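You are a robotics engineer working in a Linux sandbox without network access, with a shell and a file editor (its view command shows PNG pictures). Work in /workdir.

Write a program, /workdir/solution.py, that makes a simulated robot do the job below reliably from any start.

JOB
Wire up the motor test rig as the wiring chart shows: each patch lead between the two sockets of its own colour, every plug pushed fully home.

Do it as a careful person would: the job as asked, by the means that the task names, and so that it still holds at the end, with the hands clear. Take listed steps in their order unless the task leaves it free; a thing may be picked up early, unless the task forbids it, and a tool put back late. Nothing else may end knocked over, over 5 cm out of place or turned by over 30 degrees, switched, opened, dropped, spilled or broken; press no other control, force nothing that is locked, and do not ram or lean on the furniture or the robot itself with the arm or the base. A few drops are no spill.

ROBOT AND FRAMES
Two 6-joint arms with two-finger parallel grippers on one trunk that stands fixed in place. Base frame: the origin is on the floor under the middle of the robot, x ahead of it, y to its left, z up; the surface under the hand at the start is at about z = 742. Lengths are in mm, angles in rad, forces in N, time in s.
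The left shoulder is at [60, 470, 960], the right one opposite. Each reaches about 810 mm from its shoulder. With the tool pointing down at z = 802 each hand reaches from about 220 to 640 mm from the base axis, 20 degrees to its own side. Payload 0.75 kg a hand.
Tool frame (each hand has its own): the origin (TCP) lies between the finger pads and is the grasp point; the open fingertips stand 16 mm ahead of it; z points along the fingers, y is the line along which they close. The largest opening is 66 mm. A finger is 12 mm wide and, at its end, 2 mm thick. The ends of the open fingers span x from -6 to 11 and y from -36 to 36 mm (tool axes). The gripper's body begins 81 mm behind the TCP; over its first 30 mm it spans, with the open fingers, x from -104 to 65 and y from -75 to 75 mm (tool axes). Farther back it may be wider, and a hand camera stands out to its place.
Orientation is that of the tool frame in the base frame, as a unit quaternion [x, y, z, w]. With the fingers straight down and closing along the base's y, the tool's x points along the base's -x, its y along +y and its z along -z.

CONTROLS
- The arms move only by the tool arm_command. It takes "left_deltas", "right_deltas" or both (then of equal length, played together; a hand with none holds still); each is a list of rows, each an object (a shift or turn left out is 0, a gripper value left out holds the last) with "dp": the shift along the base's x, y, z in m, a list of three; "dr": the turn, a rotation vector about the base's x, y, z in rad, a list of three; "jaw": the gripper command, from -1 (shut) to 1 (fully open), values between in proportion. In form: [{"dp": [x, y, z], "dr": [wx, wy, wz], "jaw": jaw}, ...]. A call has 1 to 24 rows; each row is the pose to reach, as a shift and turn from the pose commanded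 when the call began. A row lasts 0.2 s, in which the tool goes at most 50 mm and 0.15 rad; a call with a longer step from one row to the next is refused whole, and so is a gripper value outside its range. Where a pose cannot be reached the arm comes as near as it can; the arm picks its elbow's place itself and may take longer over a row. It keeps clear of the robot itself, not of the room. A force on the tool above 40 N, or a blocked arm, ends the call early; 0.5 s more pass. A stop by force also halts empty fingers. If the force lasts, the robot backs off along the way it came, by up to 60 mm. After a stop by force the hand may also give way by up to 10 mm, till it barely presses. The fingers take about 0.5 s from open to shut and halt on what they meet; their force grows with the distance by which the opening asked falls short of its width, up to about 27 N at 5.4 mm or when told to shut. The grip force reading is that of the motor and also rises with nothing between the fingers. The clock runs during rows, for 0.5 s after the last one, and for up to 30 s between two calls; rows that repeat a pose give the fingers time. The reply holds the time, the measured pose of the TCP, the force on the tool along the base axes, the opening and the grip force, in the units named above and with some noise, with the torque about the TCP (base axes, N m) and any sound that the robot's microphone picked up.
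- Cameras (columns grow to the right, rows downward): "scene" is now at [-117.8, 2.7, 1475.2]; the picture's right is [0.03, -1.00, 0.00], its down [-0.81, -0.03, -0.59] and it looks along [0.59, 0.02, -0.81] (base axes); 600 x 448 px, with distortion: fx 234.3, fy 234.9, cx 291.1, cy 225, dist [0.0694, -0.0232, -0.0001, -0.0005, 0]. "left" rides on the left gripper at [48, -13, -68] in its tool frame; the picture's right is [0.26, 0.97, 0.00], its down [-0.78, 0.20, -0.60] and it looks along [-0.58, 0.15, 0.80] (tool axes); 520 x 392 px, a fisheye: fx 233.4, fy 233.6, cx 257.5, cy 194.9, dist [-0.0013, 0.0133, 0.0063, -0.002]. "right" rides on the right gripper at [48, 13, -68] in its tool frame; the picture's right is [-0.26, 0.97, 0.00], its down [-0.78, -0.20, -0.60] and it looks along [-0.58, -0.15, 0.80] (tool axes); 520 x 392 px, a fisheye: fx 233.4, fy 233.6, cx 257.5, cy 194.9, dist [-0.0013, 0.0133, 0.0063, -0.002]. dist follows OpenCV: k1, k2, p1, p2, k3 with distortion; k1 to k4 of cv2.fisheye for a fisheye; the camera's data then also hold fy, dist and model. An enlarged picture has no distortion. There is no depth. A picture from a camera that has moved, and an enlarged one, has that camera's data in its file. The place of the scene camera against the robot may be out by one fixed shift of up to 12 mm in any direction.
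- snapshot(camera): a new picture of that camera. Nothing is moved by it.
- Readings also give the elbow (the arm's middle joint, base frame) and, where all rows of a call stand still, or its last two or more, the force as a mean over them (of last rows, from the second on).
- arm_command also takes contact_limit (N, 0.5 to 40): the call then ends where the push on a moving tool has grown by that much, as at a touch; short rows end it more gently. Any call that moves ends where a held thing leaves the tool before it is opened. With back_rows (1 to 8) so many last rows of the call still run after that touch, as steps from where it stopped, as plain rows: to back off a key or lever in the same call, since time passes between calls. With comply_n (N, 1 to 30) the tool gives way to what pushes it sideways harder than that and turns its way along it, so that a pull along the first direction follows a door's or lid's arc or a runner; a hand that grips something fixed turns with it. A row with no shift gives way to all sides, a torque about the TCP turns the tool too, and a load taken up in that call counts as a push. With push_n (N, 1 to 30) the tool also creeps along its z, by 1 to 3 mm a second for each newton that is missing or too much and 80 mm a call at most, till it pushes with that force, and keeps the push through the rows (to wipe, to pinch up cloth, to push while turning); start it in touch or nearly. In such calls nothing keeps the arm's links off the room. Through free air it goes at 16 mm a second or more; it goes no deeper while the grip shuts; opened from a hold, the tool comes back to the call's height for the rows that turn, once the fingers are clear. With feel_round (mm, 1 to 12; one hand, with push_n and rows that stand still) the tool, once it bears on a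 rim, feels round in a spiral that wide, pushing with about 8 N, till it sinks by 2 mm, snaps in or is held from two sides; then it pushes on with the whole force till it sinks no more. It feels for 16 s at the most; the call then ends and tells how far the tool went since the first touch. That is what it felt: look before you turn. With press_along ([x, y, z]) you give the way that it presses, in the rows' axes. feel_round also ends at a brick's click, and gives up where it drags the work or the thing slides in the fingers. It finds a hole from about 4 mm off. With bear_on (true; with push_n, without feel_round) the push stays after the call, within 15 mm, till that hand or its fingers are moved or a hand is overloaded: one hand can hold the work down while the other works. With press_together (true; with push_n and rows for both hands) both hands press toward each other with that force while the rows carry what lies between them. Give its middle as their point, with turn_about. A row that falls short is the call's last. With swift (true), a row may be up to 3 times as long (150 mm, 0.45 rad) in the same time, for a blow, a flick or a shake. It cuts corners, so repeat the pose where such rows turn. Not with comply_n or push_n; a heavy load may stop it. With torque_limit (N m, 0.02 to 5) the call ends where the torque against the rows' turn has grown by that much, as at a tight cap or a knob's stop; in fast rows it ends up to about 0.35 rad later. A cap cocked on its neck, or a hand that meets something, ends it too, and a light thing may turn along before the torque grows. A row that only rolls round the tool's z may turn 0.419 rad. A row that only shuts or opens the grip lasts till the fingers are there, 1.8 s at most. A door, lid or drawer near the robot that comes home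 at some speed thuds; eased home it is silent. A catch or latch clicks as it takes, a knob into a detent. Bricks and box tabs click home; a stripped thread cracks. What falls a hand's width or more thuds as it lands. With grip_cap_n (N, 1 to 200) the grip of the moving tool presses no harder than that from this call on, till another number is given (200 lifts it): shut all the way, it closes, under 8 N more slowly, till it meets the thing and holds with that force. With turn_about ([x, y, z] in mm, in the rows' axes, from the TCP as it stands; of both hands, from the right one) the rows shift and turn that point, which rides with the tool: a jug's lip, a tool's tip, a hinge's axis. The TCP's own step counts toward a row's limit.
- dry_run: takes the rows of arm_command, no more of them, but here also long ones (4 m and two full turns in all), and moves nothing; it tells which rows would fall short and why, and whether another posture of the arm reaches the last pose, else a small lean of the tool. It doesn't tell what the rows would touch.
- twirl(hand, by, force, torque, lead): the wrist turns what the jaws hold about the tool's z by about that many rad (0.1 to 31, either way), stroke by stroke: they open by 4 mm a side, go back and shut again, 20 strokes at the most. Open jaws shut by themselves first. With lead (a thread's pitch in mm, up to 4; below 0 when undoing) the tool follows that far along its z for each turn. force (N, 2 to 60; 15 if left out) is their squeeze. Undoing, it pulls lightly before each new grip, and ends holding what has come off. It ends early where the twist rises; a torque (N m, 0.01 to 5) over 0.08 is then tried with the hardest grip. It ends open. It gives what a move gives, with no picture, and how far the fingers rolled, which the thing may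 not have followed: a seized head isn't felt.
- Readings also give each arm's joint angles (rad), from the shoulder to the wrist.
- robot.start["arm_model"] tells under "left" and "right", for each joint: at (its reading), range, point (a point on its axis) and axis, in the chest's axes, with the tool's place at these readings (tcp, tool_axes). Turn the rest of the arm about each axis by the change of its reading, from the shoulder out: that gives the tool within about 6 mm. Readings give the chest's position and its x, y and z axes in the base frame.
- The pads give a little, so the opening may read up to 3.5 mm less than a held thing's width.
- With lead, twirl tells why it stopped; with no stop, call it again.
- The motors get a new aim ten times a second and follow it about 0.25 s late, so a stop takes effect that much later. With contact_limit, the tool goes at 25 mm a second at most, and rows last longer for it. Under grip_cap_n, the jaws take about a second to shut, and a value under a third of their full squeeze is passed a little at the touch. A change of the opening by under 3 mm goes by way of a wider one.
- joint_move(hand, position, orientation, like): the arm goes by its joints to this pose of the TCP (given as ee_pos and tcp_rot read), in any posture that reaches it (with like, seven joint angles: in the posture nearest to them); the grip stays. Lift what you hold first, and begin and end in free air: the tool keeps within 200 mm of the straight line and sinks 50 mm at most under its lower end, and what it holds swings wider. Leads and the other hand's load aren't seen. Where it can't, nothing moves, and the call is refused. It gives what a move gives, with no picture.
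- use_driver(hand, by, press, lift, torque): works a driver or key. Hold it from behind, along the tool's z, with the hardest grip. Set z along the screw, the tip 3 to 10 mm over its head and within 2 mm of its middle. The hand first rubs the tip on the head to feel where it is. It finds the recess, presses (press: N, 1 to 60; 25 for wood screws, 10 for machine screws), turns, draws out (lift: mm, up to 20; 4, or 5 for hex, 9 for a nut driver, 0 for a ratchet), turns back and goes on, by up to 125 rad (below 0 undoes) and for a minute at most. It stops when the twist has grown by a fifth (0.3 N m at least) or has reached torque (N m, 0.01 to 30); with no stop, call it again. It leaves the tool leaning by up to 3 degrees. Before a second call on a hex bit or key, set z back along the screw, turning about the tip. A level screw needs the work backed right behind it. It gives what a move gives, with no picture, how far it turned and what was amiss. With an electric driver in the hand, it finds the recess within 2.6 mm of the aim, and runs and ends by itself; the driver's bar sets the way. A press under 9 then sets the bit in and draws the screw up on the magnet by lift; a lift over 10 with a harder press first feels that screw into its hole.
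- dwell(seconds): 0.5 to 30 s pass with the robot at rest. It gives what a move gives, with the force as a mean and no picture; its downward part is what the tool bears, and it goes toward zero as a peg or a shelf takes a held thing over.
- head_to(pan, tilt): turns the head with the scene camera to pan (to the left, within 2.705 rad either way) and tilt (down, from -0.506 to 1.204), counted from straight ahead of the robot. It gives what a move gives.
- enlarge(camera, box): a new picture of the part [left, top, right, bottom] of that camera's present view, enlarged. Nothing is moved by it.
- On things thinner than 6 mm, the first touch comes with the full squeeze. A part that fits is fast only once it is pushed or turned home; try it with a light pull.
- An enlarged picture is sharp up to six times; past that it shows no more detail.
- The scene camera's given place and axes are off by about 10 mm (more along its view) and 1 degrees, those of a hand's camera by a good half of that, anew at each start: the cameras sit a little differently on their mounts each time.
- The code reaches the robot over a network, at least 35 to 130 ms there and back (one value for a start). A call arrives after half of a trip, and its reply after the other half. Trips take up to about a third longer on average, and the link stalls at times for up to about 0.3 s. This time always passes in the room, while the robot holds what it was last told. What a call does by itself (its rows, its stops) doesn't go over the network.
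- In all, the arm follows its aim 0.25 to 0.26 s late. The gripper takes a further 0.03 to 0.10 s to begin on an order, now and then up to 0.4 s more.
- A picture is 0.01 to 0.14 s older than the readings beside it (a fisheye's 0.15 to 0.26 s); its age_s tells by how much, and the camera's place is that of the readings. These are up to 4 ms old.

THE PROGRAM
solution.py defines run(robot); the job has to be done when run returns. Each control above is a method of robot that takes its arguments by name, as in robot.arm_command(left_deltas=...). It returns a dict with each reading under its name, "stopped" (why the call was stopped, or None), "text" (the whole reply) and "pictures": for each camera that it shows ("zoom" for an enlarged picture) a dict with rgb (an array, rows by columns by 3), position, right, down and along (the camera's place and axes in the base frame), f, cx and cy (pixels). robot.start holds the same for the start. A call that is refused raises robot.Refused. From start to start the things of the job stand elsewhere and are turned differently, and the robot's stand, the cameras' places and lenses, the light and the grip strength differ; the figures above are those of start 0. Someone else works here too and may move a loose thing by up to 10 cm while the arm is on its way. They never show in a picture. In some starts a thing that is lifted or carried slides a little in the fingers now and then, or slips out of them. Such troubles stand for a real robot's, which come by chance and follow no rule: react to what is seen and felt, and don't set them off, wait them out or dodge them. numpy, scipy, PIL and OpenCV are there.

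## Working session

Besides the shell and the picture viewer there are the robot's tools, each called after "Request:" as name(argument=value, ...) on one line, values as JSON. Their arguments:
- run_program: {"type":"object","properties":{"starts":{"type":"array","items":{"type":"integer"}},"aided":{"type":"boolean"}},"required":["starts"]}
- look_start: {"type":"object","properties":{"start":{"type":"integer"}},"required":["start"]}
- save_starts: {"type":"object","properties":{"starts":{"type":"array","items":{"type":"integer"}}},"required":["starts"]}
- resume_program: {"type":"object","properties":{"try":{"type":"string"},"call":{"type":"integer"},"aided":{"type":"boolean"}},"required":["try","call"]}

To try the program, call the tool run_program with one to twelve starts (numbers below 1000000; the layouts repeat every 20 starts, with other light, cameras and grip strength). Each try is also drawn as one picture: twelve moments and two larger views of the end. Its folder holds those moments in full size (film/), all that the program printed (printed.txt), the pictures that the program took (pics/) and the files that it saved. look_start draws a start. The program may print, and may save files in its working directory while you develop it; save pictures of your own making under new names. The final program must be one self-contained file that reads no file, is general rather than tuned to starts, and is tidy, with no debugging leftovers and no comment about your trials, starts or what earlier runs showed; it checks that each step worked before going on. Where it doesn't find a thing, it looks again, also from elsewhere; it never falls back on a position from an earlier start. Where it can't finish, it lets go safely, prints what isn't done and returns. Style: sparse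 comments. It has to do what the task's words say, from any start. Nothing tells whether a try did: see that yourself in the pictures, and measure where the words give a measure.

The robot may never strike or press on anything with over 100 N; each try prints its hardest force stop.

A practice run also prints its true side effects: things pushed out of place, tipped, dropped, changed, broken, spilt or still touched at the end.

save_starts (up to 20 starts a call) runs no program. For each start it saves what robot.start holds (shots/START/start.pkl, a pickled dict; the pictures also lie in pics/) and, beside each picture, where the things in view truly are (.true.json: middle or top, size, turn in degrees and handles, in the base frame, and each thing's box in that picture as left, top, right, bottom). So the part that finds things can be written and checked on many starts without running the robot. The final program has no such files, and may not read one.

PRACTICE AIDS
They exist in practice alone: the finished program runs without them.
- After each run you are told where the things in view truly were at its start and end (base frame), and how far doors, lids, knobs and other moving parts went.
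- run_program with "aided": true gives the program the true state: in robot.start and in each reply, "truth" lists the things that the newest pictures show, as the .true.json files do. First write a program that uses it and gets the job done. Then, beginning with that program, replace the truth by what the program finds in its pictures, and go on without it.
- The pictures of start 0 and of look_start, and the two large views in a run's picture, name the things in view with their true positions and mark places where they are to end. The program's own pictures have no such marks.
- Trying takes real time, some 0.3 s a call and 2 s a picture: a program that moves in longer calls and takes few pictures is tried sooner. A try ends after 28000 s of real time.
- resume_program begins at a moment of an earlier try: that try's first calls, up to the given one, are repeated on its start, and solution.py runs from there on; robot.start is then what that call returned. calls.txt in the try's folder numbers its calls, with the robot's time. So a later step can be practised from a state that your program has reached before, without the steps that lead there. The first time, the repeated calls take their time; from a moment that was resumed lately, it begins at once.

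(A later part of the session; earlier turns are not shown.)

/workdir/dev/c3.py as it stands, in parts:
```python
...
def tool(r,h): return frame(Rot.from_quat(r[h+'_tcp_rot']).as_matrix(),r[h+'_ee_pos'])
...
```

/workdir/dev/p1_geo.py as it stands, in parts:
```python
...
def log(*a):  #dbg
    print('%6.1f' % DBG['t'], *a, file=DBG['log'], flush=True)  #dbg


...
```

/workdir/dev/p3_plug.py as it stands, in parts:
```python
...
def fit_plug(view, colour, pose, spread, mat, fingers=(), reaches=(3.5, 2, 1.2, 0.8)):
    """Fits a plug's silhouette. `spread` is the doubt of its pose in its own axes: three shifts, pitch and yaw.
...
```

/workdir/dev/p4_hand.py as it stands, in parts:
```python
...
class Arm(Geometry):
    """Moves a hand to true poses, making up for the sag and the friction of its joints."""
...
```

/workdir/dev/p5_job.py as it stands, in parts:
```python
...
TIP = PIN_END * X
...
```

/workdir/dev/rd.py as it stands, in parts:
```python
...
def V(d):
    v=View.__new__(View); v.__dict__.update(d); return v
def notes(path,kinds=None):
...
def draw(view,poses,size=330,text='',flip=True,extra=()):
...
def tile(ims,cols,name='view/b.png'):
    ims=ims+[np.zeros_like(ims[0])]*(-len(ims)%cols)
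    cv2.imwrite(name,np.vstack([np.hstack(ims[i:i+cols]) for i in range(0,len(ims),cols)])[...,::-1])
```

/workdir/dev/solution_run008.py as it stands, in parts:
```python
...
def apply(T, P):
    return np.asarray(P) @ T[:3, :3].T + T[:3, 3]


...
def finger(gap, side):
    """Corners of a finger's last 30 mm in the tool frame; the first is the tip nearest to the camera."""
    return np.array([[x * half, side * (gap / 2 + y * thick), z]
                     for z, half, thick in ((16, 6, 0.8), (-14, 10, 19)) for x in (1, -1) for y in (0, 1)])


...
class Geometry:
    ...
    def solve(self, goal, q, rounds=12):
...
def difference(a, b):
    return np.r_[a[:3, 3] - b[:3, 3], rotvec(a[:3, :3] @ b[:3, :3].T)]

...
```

Request:
run_program(starts=[0,1,3,4])

```text
start 0: the program ran to its end; ended at 310 s after 218 calls; force stops 1, the hardest at 40 N; side effects: none; picture: runs/012_start0/film.png
truly, at the start (base frame, mm): red patch lead middle [354.0, 150.0, 746.0]; red plug middle [465.0, 140.0, 748.0], turned -100.0 degrees; red plug middle [463.0, 117.0, 748.0], turned -102.0 degrees; black patch lead middle [308.0, 363.0, 744.0]; black plug middle [423.0, 370.0, 748.0], turned -97.0 degrees; black plug middle [417.0, 328.0, 748.0], turned -97.0 degrees; yellow patch lead middle [313.0, -54.0, 744.0]; yellow plug middle [422.0, -19.0, 748.0], turned -83.0 degrees; yellow plug middle [427.0, -61.0, 748.0], turned -83.0 degrees; green patch lead middle [333.0, 207.0, 745.0]; green plug middle [444.0, 245.0, 748.0], turned -80.0 degrees; green plug middle [441.0, 212.0, 748.0], turned -75.0 degrees; white patch lead middle [342.0, 52.0, 744.0]; white plug middle [456.0, 67.0, 748.0], turned -93.0 degrees; white plug middle [453.0, 25.0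, 748.0], turned -93.0 degrees; blue patch lead middle [361.0, -247.0, 748.0]
truly, at the end (base frame, mm): red patch lead middle [382.0, 68.0, 753.0]; red plug middle [481.0, 128.0, 748.0], turned 114.0 degrees; red plug middle [479.0, 110.0, 748.0], turned 111.0 degrees; black patch lead middle [440.0, 135.0, 773.0]; black plug middle [508.0, 240.0, 784.0], turned -90.0 degrees; black plug middle [508.0, 40.0, 784.0], turned -90.0 degrees; yellow patch lead middle [313.0, -54.0, 744.0]; yellow plug middle [422.0, -19.0, 748.0], turned -83.0 degrees; yellow plug middle [427.0, -61.0, 748.0], turned -83.0 degrees; green patch lead middle [437.0, 78.0, 772.0]; green plug middle [507.0, 185.0, 784.0], turned -89.0 degrees; green plug middle [508.0, -20.0, 784.0], turned -90.0 degrees; white patch lead middle [408.0, 34.0, 762.0]; white plug middle [508.0, 125.0, 784.0], turned -90.0 degrees; white plug middle [508.0, -50.0, 784.0], turned -91.0 degrees; blue patch lead middle [361.0, -246.0, 748.0]
home 7

start 1: the program ran to its end; ended at 332 s after 237 calls; force stops 0; side effects: none; picture: runs/012_start1/film.png
truly, at the start (base frame, mm): red patch lead middle [336.0, 20.0, 744.0]; red plug middle [445.0, 53.0, 748.0], turned -84.0 degrees; red plug middle [450.0, 11.0, 748.0], turned -84.0 degrees; black patch lead middle [355.0, 227.0, 744.0]; black plug middle [454.0, 284.0, 748.0], turned -71.0 degrees; black plug middle [467.0, 244.0, 748.0], turned -71.0 degrees; yellow patch lead middle [298.0, -123.0, 744.0]; yellow plug middle [411.0, -113.0, 748.0], turned -96.0 degrees; yellow plug middle [407.0, -155.0, 748.0], turned -96.0 degrees; green patch lead middle [277.0, 162.0, 744.0]; green plug middle [390.0, 145.0, 748.0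], turned -104.0 degrees; green plug middle [382.0, 133.0, 748.0], turned -97.0 degrees; white patch lead middle [324.0, -57.0, 744.0]; white plug middle [435.0, -29.0, 748.0], turned -87.0 degrees; white plug middle [438.0, -71.0, 748.0], turned -87.0 degrees; blue patch lead middle [309.0, -293.0, 744.0]
truly, at the end (base frame, mm): red patch lead middle [336.0, 19.0, 744.0]; red plug middle [445.0, 53.0, 748.0], turned -84.0 degrees; red plug middle [450.0, 11.0, 748.0], turned -84.0 degrees; black patch lead middle [436.0, 38.0, 769.0]; black plug middle [507.0, 140.0, 784.0], turned -90.0 degrees; black plug middle [508.0, -59.0, 784.0], turned -91.0 degrees; yellow patch lead middle [298.0, -123.0, 744.0]; yellow plug middle [412.0, -113.0, 748.0], turned -96.0 degrees; yellow plug middle [407.0, -155.0, 748.0], turned -96.0 degrees; green patch lead middle [315.0, 49.0, 746.0]; green plug middle [404.0, 87.0, 748.0], turned -82.0 degrees; green plug middle [407.0, 125.0, 748.0], turned -44.0 degrees; white patch lead middle [407.0, -62.0, 763.0]; white plug middle [508.0, 25.0, 784.0], turned -90.0 degrees; white plug middle [508.0, -150.0, 784.0], turned -90.0 degrees; blue patch lead middle [309.0, -293.0, 744.0]
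home 6

start 3: the program ran to its end; ended at 285 s after 207 calls; force stops 0; side effects: none; picture: runs/012_start3/film.png
truly, at the start (base frame, mm): red patch lead middle [269.0, 55.0, 744.0]; red plug middle [371.0, 107.0, 748.0], turned -74.0 degrees; red plug middle [383.0, 67.0, 748.0], turned -74.0 degrees; black patch lead middle [336.0, 223.0, 744.0]; black plug middle [431.0, 287.0, 748.0], turned -66.0 degrees; black plug middle [448.0, 248.0, 748.0], turned -66.0 degrees; yellow patch lead middle [321.0, -60.0, 744.0]; yellow plug middle [435.0, -65.0, 748.0], turned -103.0 degrees; yellow plug middle [425.0, -106.0, 748.0], turned -103.0 degrees; green patch lead middle [286.0, 186.0, 746.0]; green plug middle [401.0, 204.0, 748.0], turned -92.0 degrees; green plug middle [395.0, 162.0, 748.0], turned -89.0 degrees; white patch lead middle [350.0, 17.0, 744.0]; white plug middle [466.0, 19.0, 748.0], turned -116.0 degrees; white plug middle [448.0, -19.0, 748.0], turned -116.0 degrees; blue patch lead middle [277.0, -235.0, 744.0]
truly, at the end (base frame, mm): red patch lead middle [269.0, 55.0, 744.0]; red plug middle [371.0, 107.0, 748.0], turned -73.0 degrees; red plug middle [383.0, 67.0, 748.0], turned -74.0 degrees; black patch lead middle [435.0, 88.0, 769.0]; black plug middle [507.0, 190.0, 784.0], turned -90.0 degrees; black plug middle [508.0, -10.0, 784.0], turned -91.0 degrees; yellow patch lead middle [321.0, -60.0, 744.0]; yellow plug middle [435.0, -65.0, 748.0], turned -103.0 degrees; yellow plug middle [425.0, -106.0, 748.0], turned -103.0 degrees; green patch lead middle [395.0, 135.0, 753.0]; green plug middle [508.0, 135.0, 784.0], turned -90.0 degrees; green plug middle [491.0, 173.0, 748.0], turned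 -57.0 degrees; white patch lead middle [350.0, 17.0, 744.0]; white plug middle [466.0, 19.0, 748.0], turned -116.0 degrees; white plug middle [448.0, -19.0, 748.0], turned -116.0 degrees; blue patch lead middle [375.0, -313.0, 757.0]
home 6

start 4: the program ran to its end; ended at 339 s after 244 calls; force stops 0; side effects: none; picture: runs/012_start4/film.png
truly, at the start (base frame, mm): red patch lead middle [285.0, 149.0, 745.0]; red plug middle [397.0, 168.0, 748.0], turned -92.0 degrees; red plug middle [397.0, 125.0, 748.0], turned -91.0 degrees; black patch lead middle [331.0, 383.0, 744.0]; black plug middle [445.0, 383.0, 748.0], turned -101.0 degrees; black plug middle [437.0, 341.0, 748.0], turned -101.0 degrees; yellow patch lead middle [307.0, -30.0, 744.0]; yellow plug middle [417.0, 3.0, 748.0], turned -84.0 degrees; yellow plug middle [421.0, -39.0, 748.0], turned -84.0 degrees; green patch lead middle [319.0, 213.0, 744.0]; green plug middle [429.0, 246.0, 748.0], turned -84.0 degrees; green plug middle [433.0, 204.0, 748.0], turned -84.0 degrees; white patch lead middle [358.0, 120.0, 744.0]; white plug middle [470.0, 145.0, 748.0], turned -88.0 degrees; white plug middle [471.0, 103.0, 748.0], turned -88.0 degrees; blue patch lead middle [276.0, -242.0, 744.0]
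truly, at the end (base frame, mm): red patch lead middle [286.0, 108.0, 744.0]; red plug middle [398.0, 167.0, 748.0], turned -70.0 degrees; red plug middle [395.0, 70.0, 748.0], turned -91.0 degrees; black patch lead middle [436.0, 138.0, 769.0]; black plug middle [508.0, 240.0, 784.0], turned -90.0 degrees; black plug middle [508.0, 40.0, 784.0], turned -90.0 degrees; yellow patch lead middle [307.0, -30.0, 744.0]; yellow plug middle [417.0, 3.0, 748.0], turned -84.0 degrees; yellow plug middle [421.0, -39.0, 748.0], turned -84.0 degrees; green patch lead middle [320.0, 207.0, 744.0]; green plug middle [429.0, 246.0, 748.0], turned -80.0 degrees; green plug middle [432.0, 204.0, 748.0], turned -77.0 degrees; white patch lead middle [358.0, 119.0, 744.0]; white plug middle [470.0, 145.0, 748.0], turned -88.0 degrees; white plug middle [472.0, 103.0, 748.0], turned -88.0 degrees; blue patch lead middle [422.0, -169.0, 778.0]
home 7
```

```bash
cd /workdir; grep -hE "== way|entry|push|relax|STOP|lost" runs/012_start0/log.txt | sed 's/  */ /g' | cut -c1-150
```

```text
 53.0 == way white cost 0.6 [452.13 52.19] -3 to 4 110.0 left 29.999999999999996
 71.0 entry [-11.71 0.87 0.64] [-3.68 -2.64 1.32] [ 0.79 -0.98 -2.02] [-15.6 11.5 6.7]
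 78.8 entry [-11.42 -0.28 -0.36] [-3.91 1.33 -0.26] [-1.25 -1.32 -3.49] [-16.1 10.7 6.5]
 86.6 entry [-13.02 -0.82 -0.98] [-3.86 0.76 -0.84] [ 4.08 0.13 -0.74] [-9.6 6.8 3.5]
 88.6 push 8 [ 6.74 0.2 -0.55] [ 0.09 0.13 -0.06] [-12.36 2.35 1.99] False
 90.2 push 12 [ 8.35 0.14 -0.35] [ 0.52 0.13 -0.44] [-21.12 7.05 2.2 ] False
 91.8 push 16 [ 9.56 0.05 -0.39] [ 0.45 0.02 -0.1 ] [-24.43 5.93 2.94] False
 93.4 push 20 [13.4 -0.06 0.12] [ 0.38 -0.35 -0.82] [-27.92 5.34 0.72] True
 95.2 relax [13.17 0.29 0.29] [-6. 3. 3.] False
 101.5 == way white cost 3.0 [451.38 9.68] -18 to 9 -65.0 left 29.999999999999996
 123.0 entry [-10.46 0.19 2.61] [-3.05 0.69 0.04] [ 6.59 -0.51 -0.2 ] [-8.5 9.9 4.7]
 125.0 push 8 [10.07 -0.46 0. ] [ 0.11 -0.23 -0.38] [-12.3 4.92 1.22] False
 126.5 push 12 [15. -0.31 0.37] [-0.07 -0.63 -0.47] [-14.73 4.38 0.26] True
 128.1 relax [15.37 -0.13 0.22] [-5. 6.4 3.9] False
 135.6 == way green cost 0.5 [440.24 229.72] 10 to 2 170.0 left 29.999999999999996
 152.8 entry [-11.03 0.88 0.46] [-2.69 0.87 0.3 ] [ 7.74 -0.14 0. ] [-7. 4.3 2.8]
 154.8 push 8 [11.58 -0.22 -0.3 ] [ 0.53 -0.32 -0.56] [-14.59 3.97 3.05] False
 156.4 push 12 [15.82 -0.37 -0. ] [ 0.49 -0.44 -0.81] [-16.88 3.39 1.49] True
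 158.0 relax [15.69 -0.27 0.09] [-7.6 4.8 2.9] False
 163.9 == way green cost 2.9 [474.54 191.57] 32 to 8 -35.0 left 38.0
 185.4 entry [-9.76 -1.49 2.41] [-2.66 0.16 1.56] [7.08 0.95 0.34] [-6.7 8.9 4.9]
 187.4 push 8 [10.82 0.68 0.22] [ 0.4 -0.1 0.28] [-16.89 10.4 4.3 ] False
 188.9 push 12 [14.55 0.67 0.19] [ 0.51 -0.15 -0.04] [-18.9 7.54 3.55] True
 190.5 relax [14.45 1. 0.23] [ 0.3 -3.3 1.5] False
 197.9 == way black cost 1.1 [418.81 355.42] -6 to 1 225.0 left 29.999999999999996
 214.9 entry [-11.01 0.48 0.24] [-3.64 1.07 0.29] [ 7.76 -0.09 -0.34] [-5.4 1.9 3.5]
 216.9 push 8 [12.85 -0.14 -0.2 ] [ 0.44 -0.31 -0.37] [-10.58 1.6 0.23] False
 218.4 push 12 [18.18 -0.24 -0.3 ] [ 0.27 -0.43 -0.64] [-13.89 0.89 -0.89] True
 220.0 relax [17.99 0. -0.09] [ 9.7 -3.8 -7.7] False
 225.8 == way black cost 2.1 [426.28 317.99] 75 to 6 25.0 left 29.999999999999996
 246.4 entry [-11.16 1.53 0.64] [-3.94 1.27 0. ] [ 3.98 -1.94 -1.15] [-13.7 12.6 3.9]
 254.2 entry [-11.03 2.06 -0.41] [-3.17 0.2 -0.25] [ 4.95 -0.92 -1.6 ] [-11.4 10.8 4.4]
 256.1 push 8 [12.01 0.43 -0.16] [ 0.21 -0.12 -0.52] [-2.09 -6.34 -7.89] False
 257.7 push 12 [19.04 0.22 -0.59] [ 0.44 -0.47 -0.46] [-17.91 6.61 0.13] True
 259.3 relax [18.82 0.54 -0.46] [ 4.1 -3.4 -5.2] False
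 266.0 == way purple cost 1.9 [ 387.43 -313.25] 1 to 17 -345.0 right 29.999999999999996
 279.4 == way brown cost 1.3 [ 420.15 -407.88] -12 to 16 -315.0 right 29.999999999999996
 295.6 entry [-12.36 -2.52 -0.36] [-4.72 -2.26 -0.9 ] [ 6.31 -0.11 -1.41] [-7.1 -3. 2.4]
 297.6 push 8 [11.96 -0.22 -1.06] [-0.1 -0.03 0.63] [-8.46 -0.7 -2.53] False
 299.2 push 12 [15.1 0.15 -1.39] [-0.12 0.16 0.87] [-15.59 -1.3 -0.21] False
 300.8 push 16 [16.03 0.13 -0.85] [-0.07 0.15 0.66] [-16.71 -2.22 -6.7 ] False
 302.4 push 20 [17.55 0.05 0.09] [ 0.01 -0.17 0.79] [-15.83 -0.29 -9.77] True
 304.1 relax [17.36 -0.23 0.14] [ 6.9 2.8 -8.4] False
```

```bash
cd /workdir && cat > dev/f2.py <<'E'
import sys,re
def nums(s): return [float(x) for x in re.findall(r'-?\d+\.?\d*',s)]
for p in sys.argv[1:]:
    print(p); out=''
    for l in open(p+'/log.txt'):
        if '== way' in l:
            if out: print(out)
            w=l.split(); out=w[0]+' '+w[3]+' '+('L' if 'left' in l else 'R')+re.search(r'to (\d+)',l).group(1)
        elif ' hover ' in l: out+=' hv%.2f'%nums(l.split('share')[1])[0]
        elif ' down ' in l: out+=' tz%.1f'%nums(l.split('tip z')[1])[0]
        elif ' shut ' in l: out+=' g%.1f'%nums(l.split('shut')[1])[0]
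        elif ' held ' in l:
            n=nums(l.split('share')[1].split('socket')[0]); out+='\n     held %.2f x%+.1f z%+.1f p%+.1f %s'%(n[0],n[1],n[3],n[5],'NOSOCK' if 'None' in l else '')
        elif ' entry ' in l:
            n=nums(l.split('entry')[1]); out+=' pre(%.1f %.1f) in(%.1f %.1f %.1f)'%(n[4],n[5],n[6],n[7],n[8])
        elif ' push ' in l and 'True' in l:
            n=nums(l.split('push')[1]); out+=' SNAP@%d d=%.1f'%(n[0],n[1])
        elif 'STOP' in l or 'lost' in l: out+=' '+l[7:40].strip()
    print(out)
E
python3 dev/f2.py runs/012_start*
```

```text
runs/012_start0
53.0 white L4 hv0.60 tz0.7 g10.1
     held 0.86 x-3.5 z+2.5 p+0.7  pre(-2.6 1.3) in(0.8 -1.0 -2.0)
     held 0.81 x-1.4 z+0.8 p-1.5 NOSOCK pre(1.3 -0.3) in(-1.2 -1.3 -3.5)
     held 0.77 x-0.0 z-0.0 p-4.7  pre(0.8 -0.8) in(4.1 0.1 -0.7) SNAP@20 d=13.4
101.5 white L9 hv0.65 tz-0.3 g9.9
     held 0.58 x-1.0 z+1.7 p+0.6  pre(0.7 0.0) in(6.6 -0.5 -0.2) SNAP@12 d=15.0
135.6 green L2 hv0.87 tz-0.1 g9.9
     held 0.93 x-1.6 z+1.0 p+0.9  pre(0.9 0.3) in(7.7 -0.1 0.0) SNAP@12 d=15.8
163.9 green L8 hv0.69 tz0.6 g9.9
     held 0.88 x-0.2 z+1.9 p-1.9 NOSOCK pre(0.2 1.6) in(7.1 0.9 0.3) SNAP@12 d=14.6
197.9 black L1 hv0.73 tz-0.4 g10.1
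     held 0.85 x+1.3 z+0.1 p-3.2  pre(1.1 0.3) in(7.8 -0.1 -0.3) SNAP@12 d=18.2
225.8 black L6 hv0.78 tz-0.3 g9.9
     held 0.85 x+2.2 z-0.6 p-1.1  pre(1.3 0.0) in(4.0 -1.9 -1.1)
     held 0.89 x+0.5 z-0.5 p-0.3  pre(0.2 -0.2) in(5.0 -0.9 -1.6) SNAP@12 d=19.0
266.0 purple R17 hv0.75 tz1.1 g15.7
279.4 brown R16 hv0.93 tz1.8 g10.1
     held 0.89 x-1.3 z+1.7 p-2.7  pre(-2.3 -0.9) in(6.3 -0.1 -1.4) SNAP@20 d=17.6
runs/012_start1
54.0 green L2 hv0.83 tz0.0 g9.8
     held 0.95 x-0.7 z+0.5 p-0.7  pre(2.1 -0.8) in(1.5 -1.8 -0.6)
     held 1.00 x-0.0 z-0.0 p+0.1  pre(0.5 -1.1) in(2.4 -0.5 -1.3)
     held 0.98 x-0.1 z+0.1 p-0.0  pre(-0.5 0.5) in(2.0 -1.3 -0.6)
     held 1.00 x+0.0 z-0.0 p-0.0  pre(-1.9 0.9) in(2.0 -1.2 -1.9)
103.9 white R9 hv0.67 tz-0.2 g10.1
     held 0.60 x+0.0 z+0.6 p-1.9  pre(-0.6 -1.3) in(6.3 0.2 0.1) SNAP@12 d=15.4
133.0 white R4 hv0.72 tz-0.5 g9.8
     held 0.32 x-1.0 z+0.1 p-5.5  pre(0.6 -0.7) in(7.7 0.6 -0.3) SNAP@12 d=16.4
164.2 black L1 hv0.87 tz0.5 g10.1
     held 0.62 x-1.0 z+1.9 p+0.2  pre(1.7 -0.5) in(5.9 0.0 -1.1) SNAP@12 d=16.0
192.7 black L6 hv0.78 tz-0.6 g9.8
     held 0.91 x+2.1 z+0.1 p-1.5  pre(0.4 -1.2) in(6.0 -1.1 -0.4) SNAP@16 d=17.4
225.3 purple R13 hv0.85 tz-0.5 g9.8
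     held 0.95 x+1.2 z+1.2 p-2.1  pre(-0.8 -0.4) in(7.1 0.0 -0.2) SNAP@12 d=15.8
252.1 purple R17 hv0.85 tz-0.9 g9.8
     held 0.95 x+1.8 z+0.9 p+0.4  pre(3.5 -4.3) in(0.3 4.4 -5.6)
     held 1.00 x-0.0 z-0.1 p+0.1  pre(5.4 -5.0) in(0.8 5.9 -6.1)
     held 1.00 x-0.1 z-0.1 p+0.1  pre(0.5 -2.2) in(0.5 6.8 -6.9)
     held 0.97 x-0.1 z-0.0 p+0.1  pre(4.1 -4.3) in(0.8 6.4 -6.1)
304.9 brown R16 hv0.90 tz0.9 g10.1
     held 0.93 x-0.1 z+1.2 p-1.7  pre(-1.7 1.2) in(8.4 -1.2 -0.8) SNAP@12 d=17.6
runs/012_start3
57.2 green L2 hv0.78 tz1.5 g10.0
     held 0.95 x-3.1 z+1.3 p+1.7  pre(1.0 0.6) in(1.8 -1.3 -2.0)
     held 0.93 x-0.1 z+0.1 p-2.0  pre(0.1 -0.5) in(0.6 -3.4 -3.9)
     held 0.98 x-0.1 z+0.0 p+0.2  pre(0.2 -0.1) in(5.5 0.3 -0.5) SNAP@12 d=15.5
101.9 black L1 hv0.78 tz0.3 g10.0
     held 0.80 x+1.3 z-1.4 p-1.7  pre(0.6 -0.5) in(7.2 0.2 -0.9) SNAP@12 d=18.0
130.7 black L6 hv0.83 tz0.1 g10.0
     held 0.90 x+0.5 z+0.3 p-0.3  pre(0.2 -0.2) in(4.0 -1.6 -0.8) SNAP@16 d=18.4
163.9 blue R14 hv0.68 tz3.5 g10.0
     held 0.98 x-3.1 z+2.5 p+1.3  pre(0.8 -0.7) in(7.2 -0.3 -0.4) SNAP@12 d=15.8
191.6 blue R10 hv0.72 tz26.3 g0.0
203.9 brown R16 hv0.87 tz1.3 g10.0
     held 0.89 x+1.2 z+1.6 p-1.3 NOSOCK pre(1.4 0.9) in(1.9 -0.8 -3.9)
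     held 0.91 x-0.4 z+0.5 p-2.3  pre(-1.6 0.0) in(7.5 -1.0 -0.5) SNAP@12 d=16.9
238.2 brown R11 hv0.87 tz0.7 g10.0
     held 0.95 x-2.8 z+0.9 p+1.5  pre(-0.6 -0.3) in(7.7 -0.1 0.3) SNAP@12 d=15.6Traceback (most recent call last):
  File "/workdir/dev/f2.py", line 13, in <module>
    n=nums(l.split('share')[1].split('socket')[0]); out+='\n     held %.2f x%+.1f z%+.1f p%+.1f %s'%(n[0],n[1],n[3],n[5],'NOSOCK' if 'None' in l else '')
           ~~~~~~~~~~~~~~~~^^^
IndexError: list index out of range
```

```bash
cd /workdir && cat > dev/v3.py <<'E'
import sys; sys.path.insert(0,'dev')
from rd import *
ims=[]
want=[float(a) for a in sys.argv[2:]]
N=list(notes(sys.argv[1],('held','pre')))
for w in want:
    i=min(range(0,len(N)),key=lambda i:abs(N[i][1]-w)+(N[i][0]!='held')*99)
    for k,t,d in N[i:i+2]:
        ims.append(draw(d['view'],[(d['seen'],(255,255,0))],590,'%s %.0f'%(k,t),extra=[d.get('found'),d.get('socket')]))
tile(ims,2)
E
python3 dev/v3.py runs/012_start1 66 265
```

```text
(no output)
```

View /workdir/view/b.png

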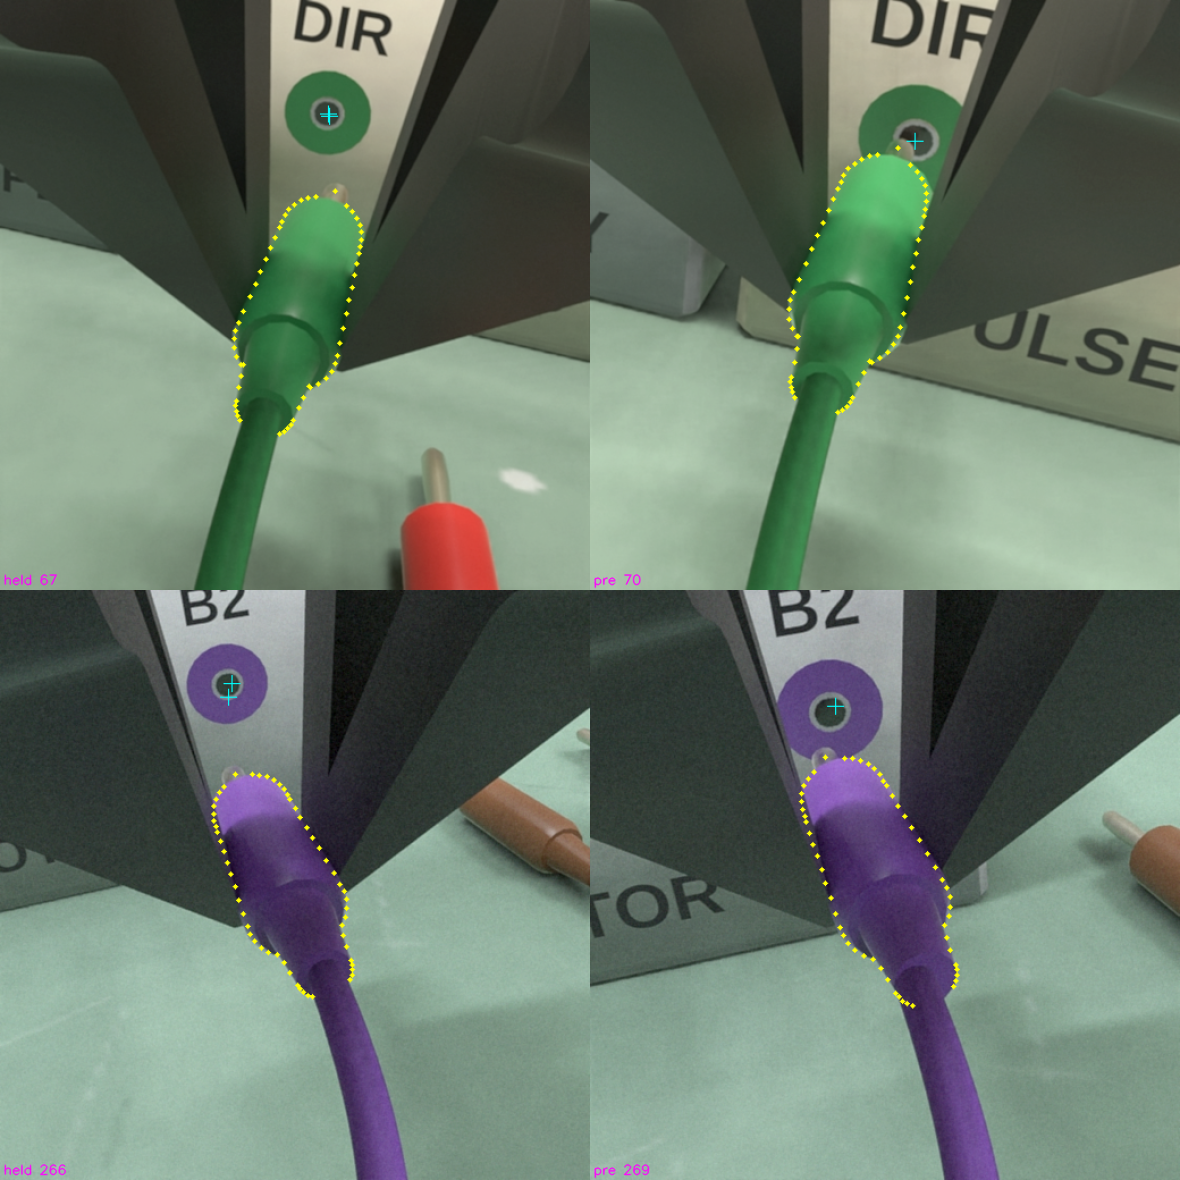

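```bash
cd /workdir && cat > dev/m1.py <<'E'
import sys; sys.path.insert(0,'dev')
from rd import *
class R: start=pickle.load(open('/workdir/shots/0/start.pkl','rb'))
A={h:Arm(R,h) for h in ('left','right')}
t0,t1=float(sys.argv[2]),float(sys.argv[3])
for k,t,d in notes(sys.argv[1],('move',)):
    if t0<=t<=t1 and 'rows' in d:
        a=A[d['hand']]; e=difference(d['read'],d['goal'])
        qg=a.solve(d['goal'],d['q'],20); qr=a.solve(d['read'],d['q'],20)
        print('%.1f'%t,len(d['rows']),'err',e[:3].round(1),(e[3:]*1000).round(),'dq',((qr-qg)*1000).round(),'q',d['q'].round(2),'s',d['slack'].round(1))
E
python3 dev/m1.py runs/012_start1 260 281 | sed 's/  */ /g'; echo; python3 dev/m1.py runs/012_start1 62 90 | sed 's/  */ /g'; tail -5 runs/012_start3/log.txt | cut -c1-200
```

```text
265.8 22 err [-0.1 -3. 0.2] [ 1. 5. -10.] dq [ -8. -2. -1. 148. 2. -145.] q [ 0.17 0.29 2.33 -1.11 0.05 1.22] s [-0.9 1. 1. -1. -1. 1. ]
267.5 5 err [-1. 1.4 -1.8] [-1. -6. 6.] dq [ 4. 4. 7. -384. -13. 381.] q [ 0.14 0.32 2.28 -1.06 0.03 1.12] s [-1. 1. -1. 1. 1. -1.]
268.7 3 err [-0.5 0.2 -1.4] [-10. 2. 8.] dq [ 4. 4. -1. -106. 4. 97.] q [ 0.13 0.33 2.24 -0.65 0.04 0.7 ] s [-1. 1. -1. 1. 1. -1.]
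270.7 7 err [-4.6 -0.3 -2.9] [ 7. 23. -4.] dq [ -3. 0. 4. 228. 14. -222.] q [ 0.12 0.35 2.2 -0.3 0.07 0.36] s [-1. 1. -1. 1. 1. -1.]
272.7 6 err [-0.3 0.7 -0.3] [ 13. 11. -11.] dq [ -2. 0. -6. 160. -10. -146.] q [ 0.14 0.26 2.37 -1.62 0.1 1.75] s [ 1. -1. 1. -1. 1. 1.]
274.1 4 err [-0. -1.1 0.3] [-3. -7. -0.] dq [ -1. -1. 5. -230. 3. 227.] q [ 0.18 0.28 2.35 -1.61 0.05 1.7 ] s [ 1. 1. -1. 1. -1. -1.]
275.8 5 err [-0.4 -0.8 -0.3] [ 1. -14. -2.] dq [ -2. -0. 11. -672. -16. 672.] q [ 0.14 0.32 2.28 -1.27 0.02 1.33] s [-1. 1. -1. 1. 1. -1.]
277.1 3 err [ 1. 0.6 -1. ] [-9. 10. 6.] dq [ 4. 6. -11. 59. 17. -65.] q [ 0.14 0.34 2.23 -0.46 0.06 0.52] s [ 0.1 1. -1. 1. 1. -1. ]
279.1 7 err [-3.8 0.8 -3. ] [-1. 26. 4.] dq [ 1. 3. -3. 197. 23. -198.] q [ 0.13 0.36 2.19 -0.29 0.08 0.35] s [-1. 1. -1. 1. 1. -1.]
281.0 6 err [4.1 1.1 2.2] [6. 1. 1.] dq [ -2. 0. -16. 154. -9. -154.] q [ 0.15 0.26 2.36 -1.67 0.09 1.78] s [ 1. -1. 1. -1. 1. 1.]

62.5 5 err [2. 0.8 2. ] [-8. -8. 9.] dq [ -3. -5. 3. -23. -1. 29.] q [ 0.91 0.55 2.02 -1.15 0.36 1.79] s [-1. 1. -1. -1. -1. 1.]
67.1 15 err [-2.7 -0.8 -1.1] [-3. 4. -7.] dq [ 3. -3. 8. 4. -7. -3.] q [ 0.92 0.72 1.48 -0.64 0.74 1.43] s [ 1. 1. 1. -1. -1. 1.]
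68.8 5 err [2.2 1.2 0.7] [ 1. -5. 8.] dq [-2. 2. -4. -7. 4. 8.] q [ 0.88 0.75 1.42 -0.61 0.75 1.35] s [-1. 1. -1. 1. 1. -1.]
70.0 3 err [ 2.2 1.8 -0.7] [-0. 1. 7.] dq [-5. 3. -4. 2. 1. 0.] q [ 0.86 0.77 1.39 -0.58 0.75 1.32] s [-1. 1. -1. 1. 1. -1.]
71.6 5 err [-6.4 -1.7 -0.2] [ 5. 9. -4.] dq [10. -6. 9. 7. 7. -1.] q [ 0.86 0.78 1.36 -0.56 0.77 1.28] s [-1. 1. -1. 1. 1. -1.]
73.4 6 err [ 1.3 1. -0.4] [-2. 3. 1.] dq [-5. 0. -0. 5. -3. -6.] q [ 0.92 0.7 1.51 -0.63 0.72 1.42] s [ 1. -1. 1. -1. -1. 1.]
74.8 4 err [ 0.4 -0.1 1.1] [ 0. -3. 1.] dq [ 1. -1. -1. -4. 2. 4.] q [ 0.92 0.72 1.47 -0.63 0.74 1.41] s [ 1. 1. -1. 1. 1. -1.]
76.4 5 err [-0.5 -0.5 0.4] [-1. -6. -1.] dq [ 3. -2. 4. -9. -3. 9.] q [ 0.88 0.75 1.43 -0.61 0.74 1.35] s [-1. 1. -1. 1. 1. -1.]
77.6 3 err [ 0.1 0.6 -1. ] [-0. 3. -1.] dq [-2. 1. 2. 3. -3. -4.] q [ 0.87 0.76 1.4 -0.59 0.75 1.32] s [-1. 1. -1. 1. 1. -1.]
79.3 5 err [-5.5 -0.5 -0.8] [ 3. 10. 2.] dq [ 7. -5. 9. 8. 6. 1.] q [ 0.86 0.78 1.36 -0.56 0.77 1.28] s [-1. 1. -1. 1. 1. -1.]
81.0 6 err [ 0.6 0.1 -0.8] [1. 9. 1.] dq [ -3. 4. -8. 15. 6. -15.] q [ 0.92 0.71 1.5 -0.62 0.74 1.41] s [ 1. -1. 1. -1. -1. 1.]
82.4 4 err [-1. 0. 0.] [-1. -2. -2.] dq [ 2. -3. 6. -5. -4. 6.] q [ 0.92 0.72 1.48 -0.63 0.74 1.41] s [ 0. 1. -1. -1. 1. -1.]
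84.1 5 err [ 1.2 -0.1 0.8] [ 5. -3. -0.] dq [ 0. 2. -6. -4. 7. -1.] q [ 0.88 0.75 1.42 -0.6 0.75 1.34] s [-1. 1. -1. 1. 1. -1.]
85.3 3 err [ 1.4 -0.6 0.3] [-3. -4. 1.] dq [-1. 2. -4. -3. -2. 4.] q [ 0.87 0.76 1.39 -0.59 0.75 1.32] s [-1. 1. -1. 1. -1. -1.]
86.9 5 err [-5.9 -1.4 -0.3] [5. 8. 2.] dq [10. -4. 7. 5. 10. 5.] q [ 0.86 0.78 1.35 -0.56 0.78 1.29] s [-1. 1. -1. 1. 1. -1.]
88.7 6 err [ 0.4 -1.9 0.4] [-0. 5. 0.] dq [ 0. 4. -12. 12. 7. -11.] q [ 0.92 0.71 1.5 -0.63 0.74 1.42] s [ 1. -1. 1. -1. -1. 1.]
 274.7 shut 10.0 [1.79 1.25 0.95] [-5.23 -4.98  9.47]
 277.8 STOP stopped in row 8 (right hand): the held thing left the tool; the commanded pose is now the measured one
 277.8 lost 0.0 stopped in row 8 (right hand): the held thing left the tool; the commanded pose is now the measured one
 284.9 look purple 2 [1.99 1.67]
 284.9 look white 2 [1.95 1.65 1.35]
```

```bash
cd /workdir && cat > dev/h1.py <<'E'
import sys,re; sys.path.insert(0,'dev')
from rd import *
import p3_plug
S=[]
for run in sorted(glob.glob('runs/012_start*')):
    rel=[(float(l[:6]),float(re.findall(r'-?\d+\.?\d*',l[7:])[0])) for l in open(run+'/log.txt') if ' relax ' in l]
    H=[(t,d) for k,t,d in notes(run,('held',))]
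    E=[(t,d) for k,t,d in notes(run,('entry',))]
    sh=[float(l[:6]) for l in open(run+'/log.txt') if ' shut ' in l]
    for t,depth in rel:
        h=[(a,d) for a,d in H if a<t]; e=[d for a,d in E if a<t][-1]
        first=sum(a>max(s for s in sh if s<t) for a,_ in h)==1
        d=h[-1][1]; d['tipx']=apply(d['view'].tool@e['held'],TIP)[0]-(depth-16); d['first']=first
        S.append(d)
pickle.dump([dict(d,view=d['view'].__dict__) for d in S],open('dev/held.pkl','wb'))
print(len(S))
E
python3 dev/h1.py; cat > dev/h2.py <<'E'
import sys; sys.path.insert(0,'dev')
from rd import *
S=pickle.load(open('dev/held.pkl','rb'))
S=[d for d in S if d['first']]
for d in S: d['view']=V(d['view'])
print([d['colour'][:3] for d in S])
def ev(name,f):
    e=np.array([apply(f(d),TIP)[0]-d['tipx'] for d in S]); print(name,'mean %.2f sd %.2f'%(e.mean(),e.std()),e.round(1))
def fing(d): return [(apply(d['view'].tool,finger(d['gap'],s)),s==(1 if d['hand']=='left' else -1)) for s in (1,-1)]
ev('prior',lambda d:d['view'].tool@d['held'])
for sp in ([2.5,.5,1.5,.08,.012],[2.5,.15,1.5,.08,.005],[2.5,.5,.3,.08,.012],[2.5,.2,.3,.03,.005],[2.5,.5,.15,.08,.012]):
    ev(sp,lambda d:fit_plug(d['view'],d['colour'],d['view'].tool@d['held'],np.array(sp),d['mat'],fing(d))[0])
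E
python3 dev/h2.py
```

```text
26
['whi', 'gre', 'gre', 'bla', 'bro', 'whi', 'whi', 'bla', 'bla', 'pur', 'bro', 'bla', 'bla', 'blu', 'bro', 'bro', 'blu', 'blu', 'pur']
prior mean 0.73 sd 1.16 [ 0.4  1.3 -1.4  0.7  2.7 -0.   0.1  1.  -1.1 -0.8  1.4  0.7  1.7  2.9  2.1  0.6  0.8  1.2 -0.5]
[2.5, 0.5, 1.5, 0.08, 0.012] mean 0.56 sd 0.99 [ 1.6 -0.3 -0.4  2.   1.4 -0.  -1.7  1.6  1.   0.4  1.3  1.1  2.2 -0.1 -0.7  0.8 -0.2  0.4  0.4]
[2.5, 0.15, 1.5, 0.08, 0.005] mean 0.17 sd 1.06 [ 1.1  0.2 -0.2  2.   1.4  0.  -2.6  0.3  1.   0.   0.8 -0.5  1.5 -0.6 -1.2  0.8 -0.2  0.4 -1. ]
[2.5, 0.5, 0.3, 0.08, 0.012] mean 1.36 sd 1.16 [ 2.2  0.9  1.7  2.   3.3  0.9 -0.8  2.2  1.1  1.8  2.6  0.6  2.6  2.9  0.4  1.4  0.   0.9 -1. ]
[2.5, 0.2, 0.3, 0.03, 0.005] mean 1.18 sd 1.13 [ 2.2  1.1  1.6  1.9  3.   0.8 -1.4  1.6  1.1  1.5  2.4  0.1  2.5  2.3  0.2  1.5  0.2  0.9 -0.8]
[2.5, 0.5, 0.15, 0.08, 0.012] mean 1.53 sd 1.29 [ 2.3  1.1  2.3  2.1  3.7  1.  -0.8  2.3  1.1  2.1  2.9  0.7  2.7  3.4  0.6  1.5  0.1  1.  -1.1]
```

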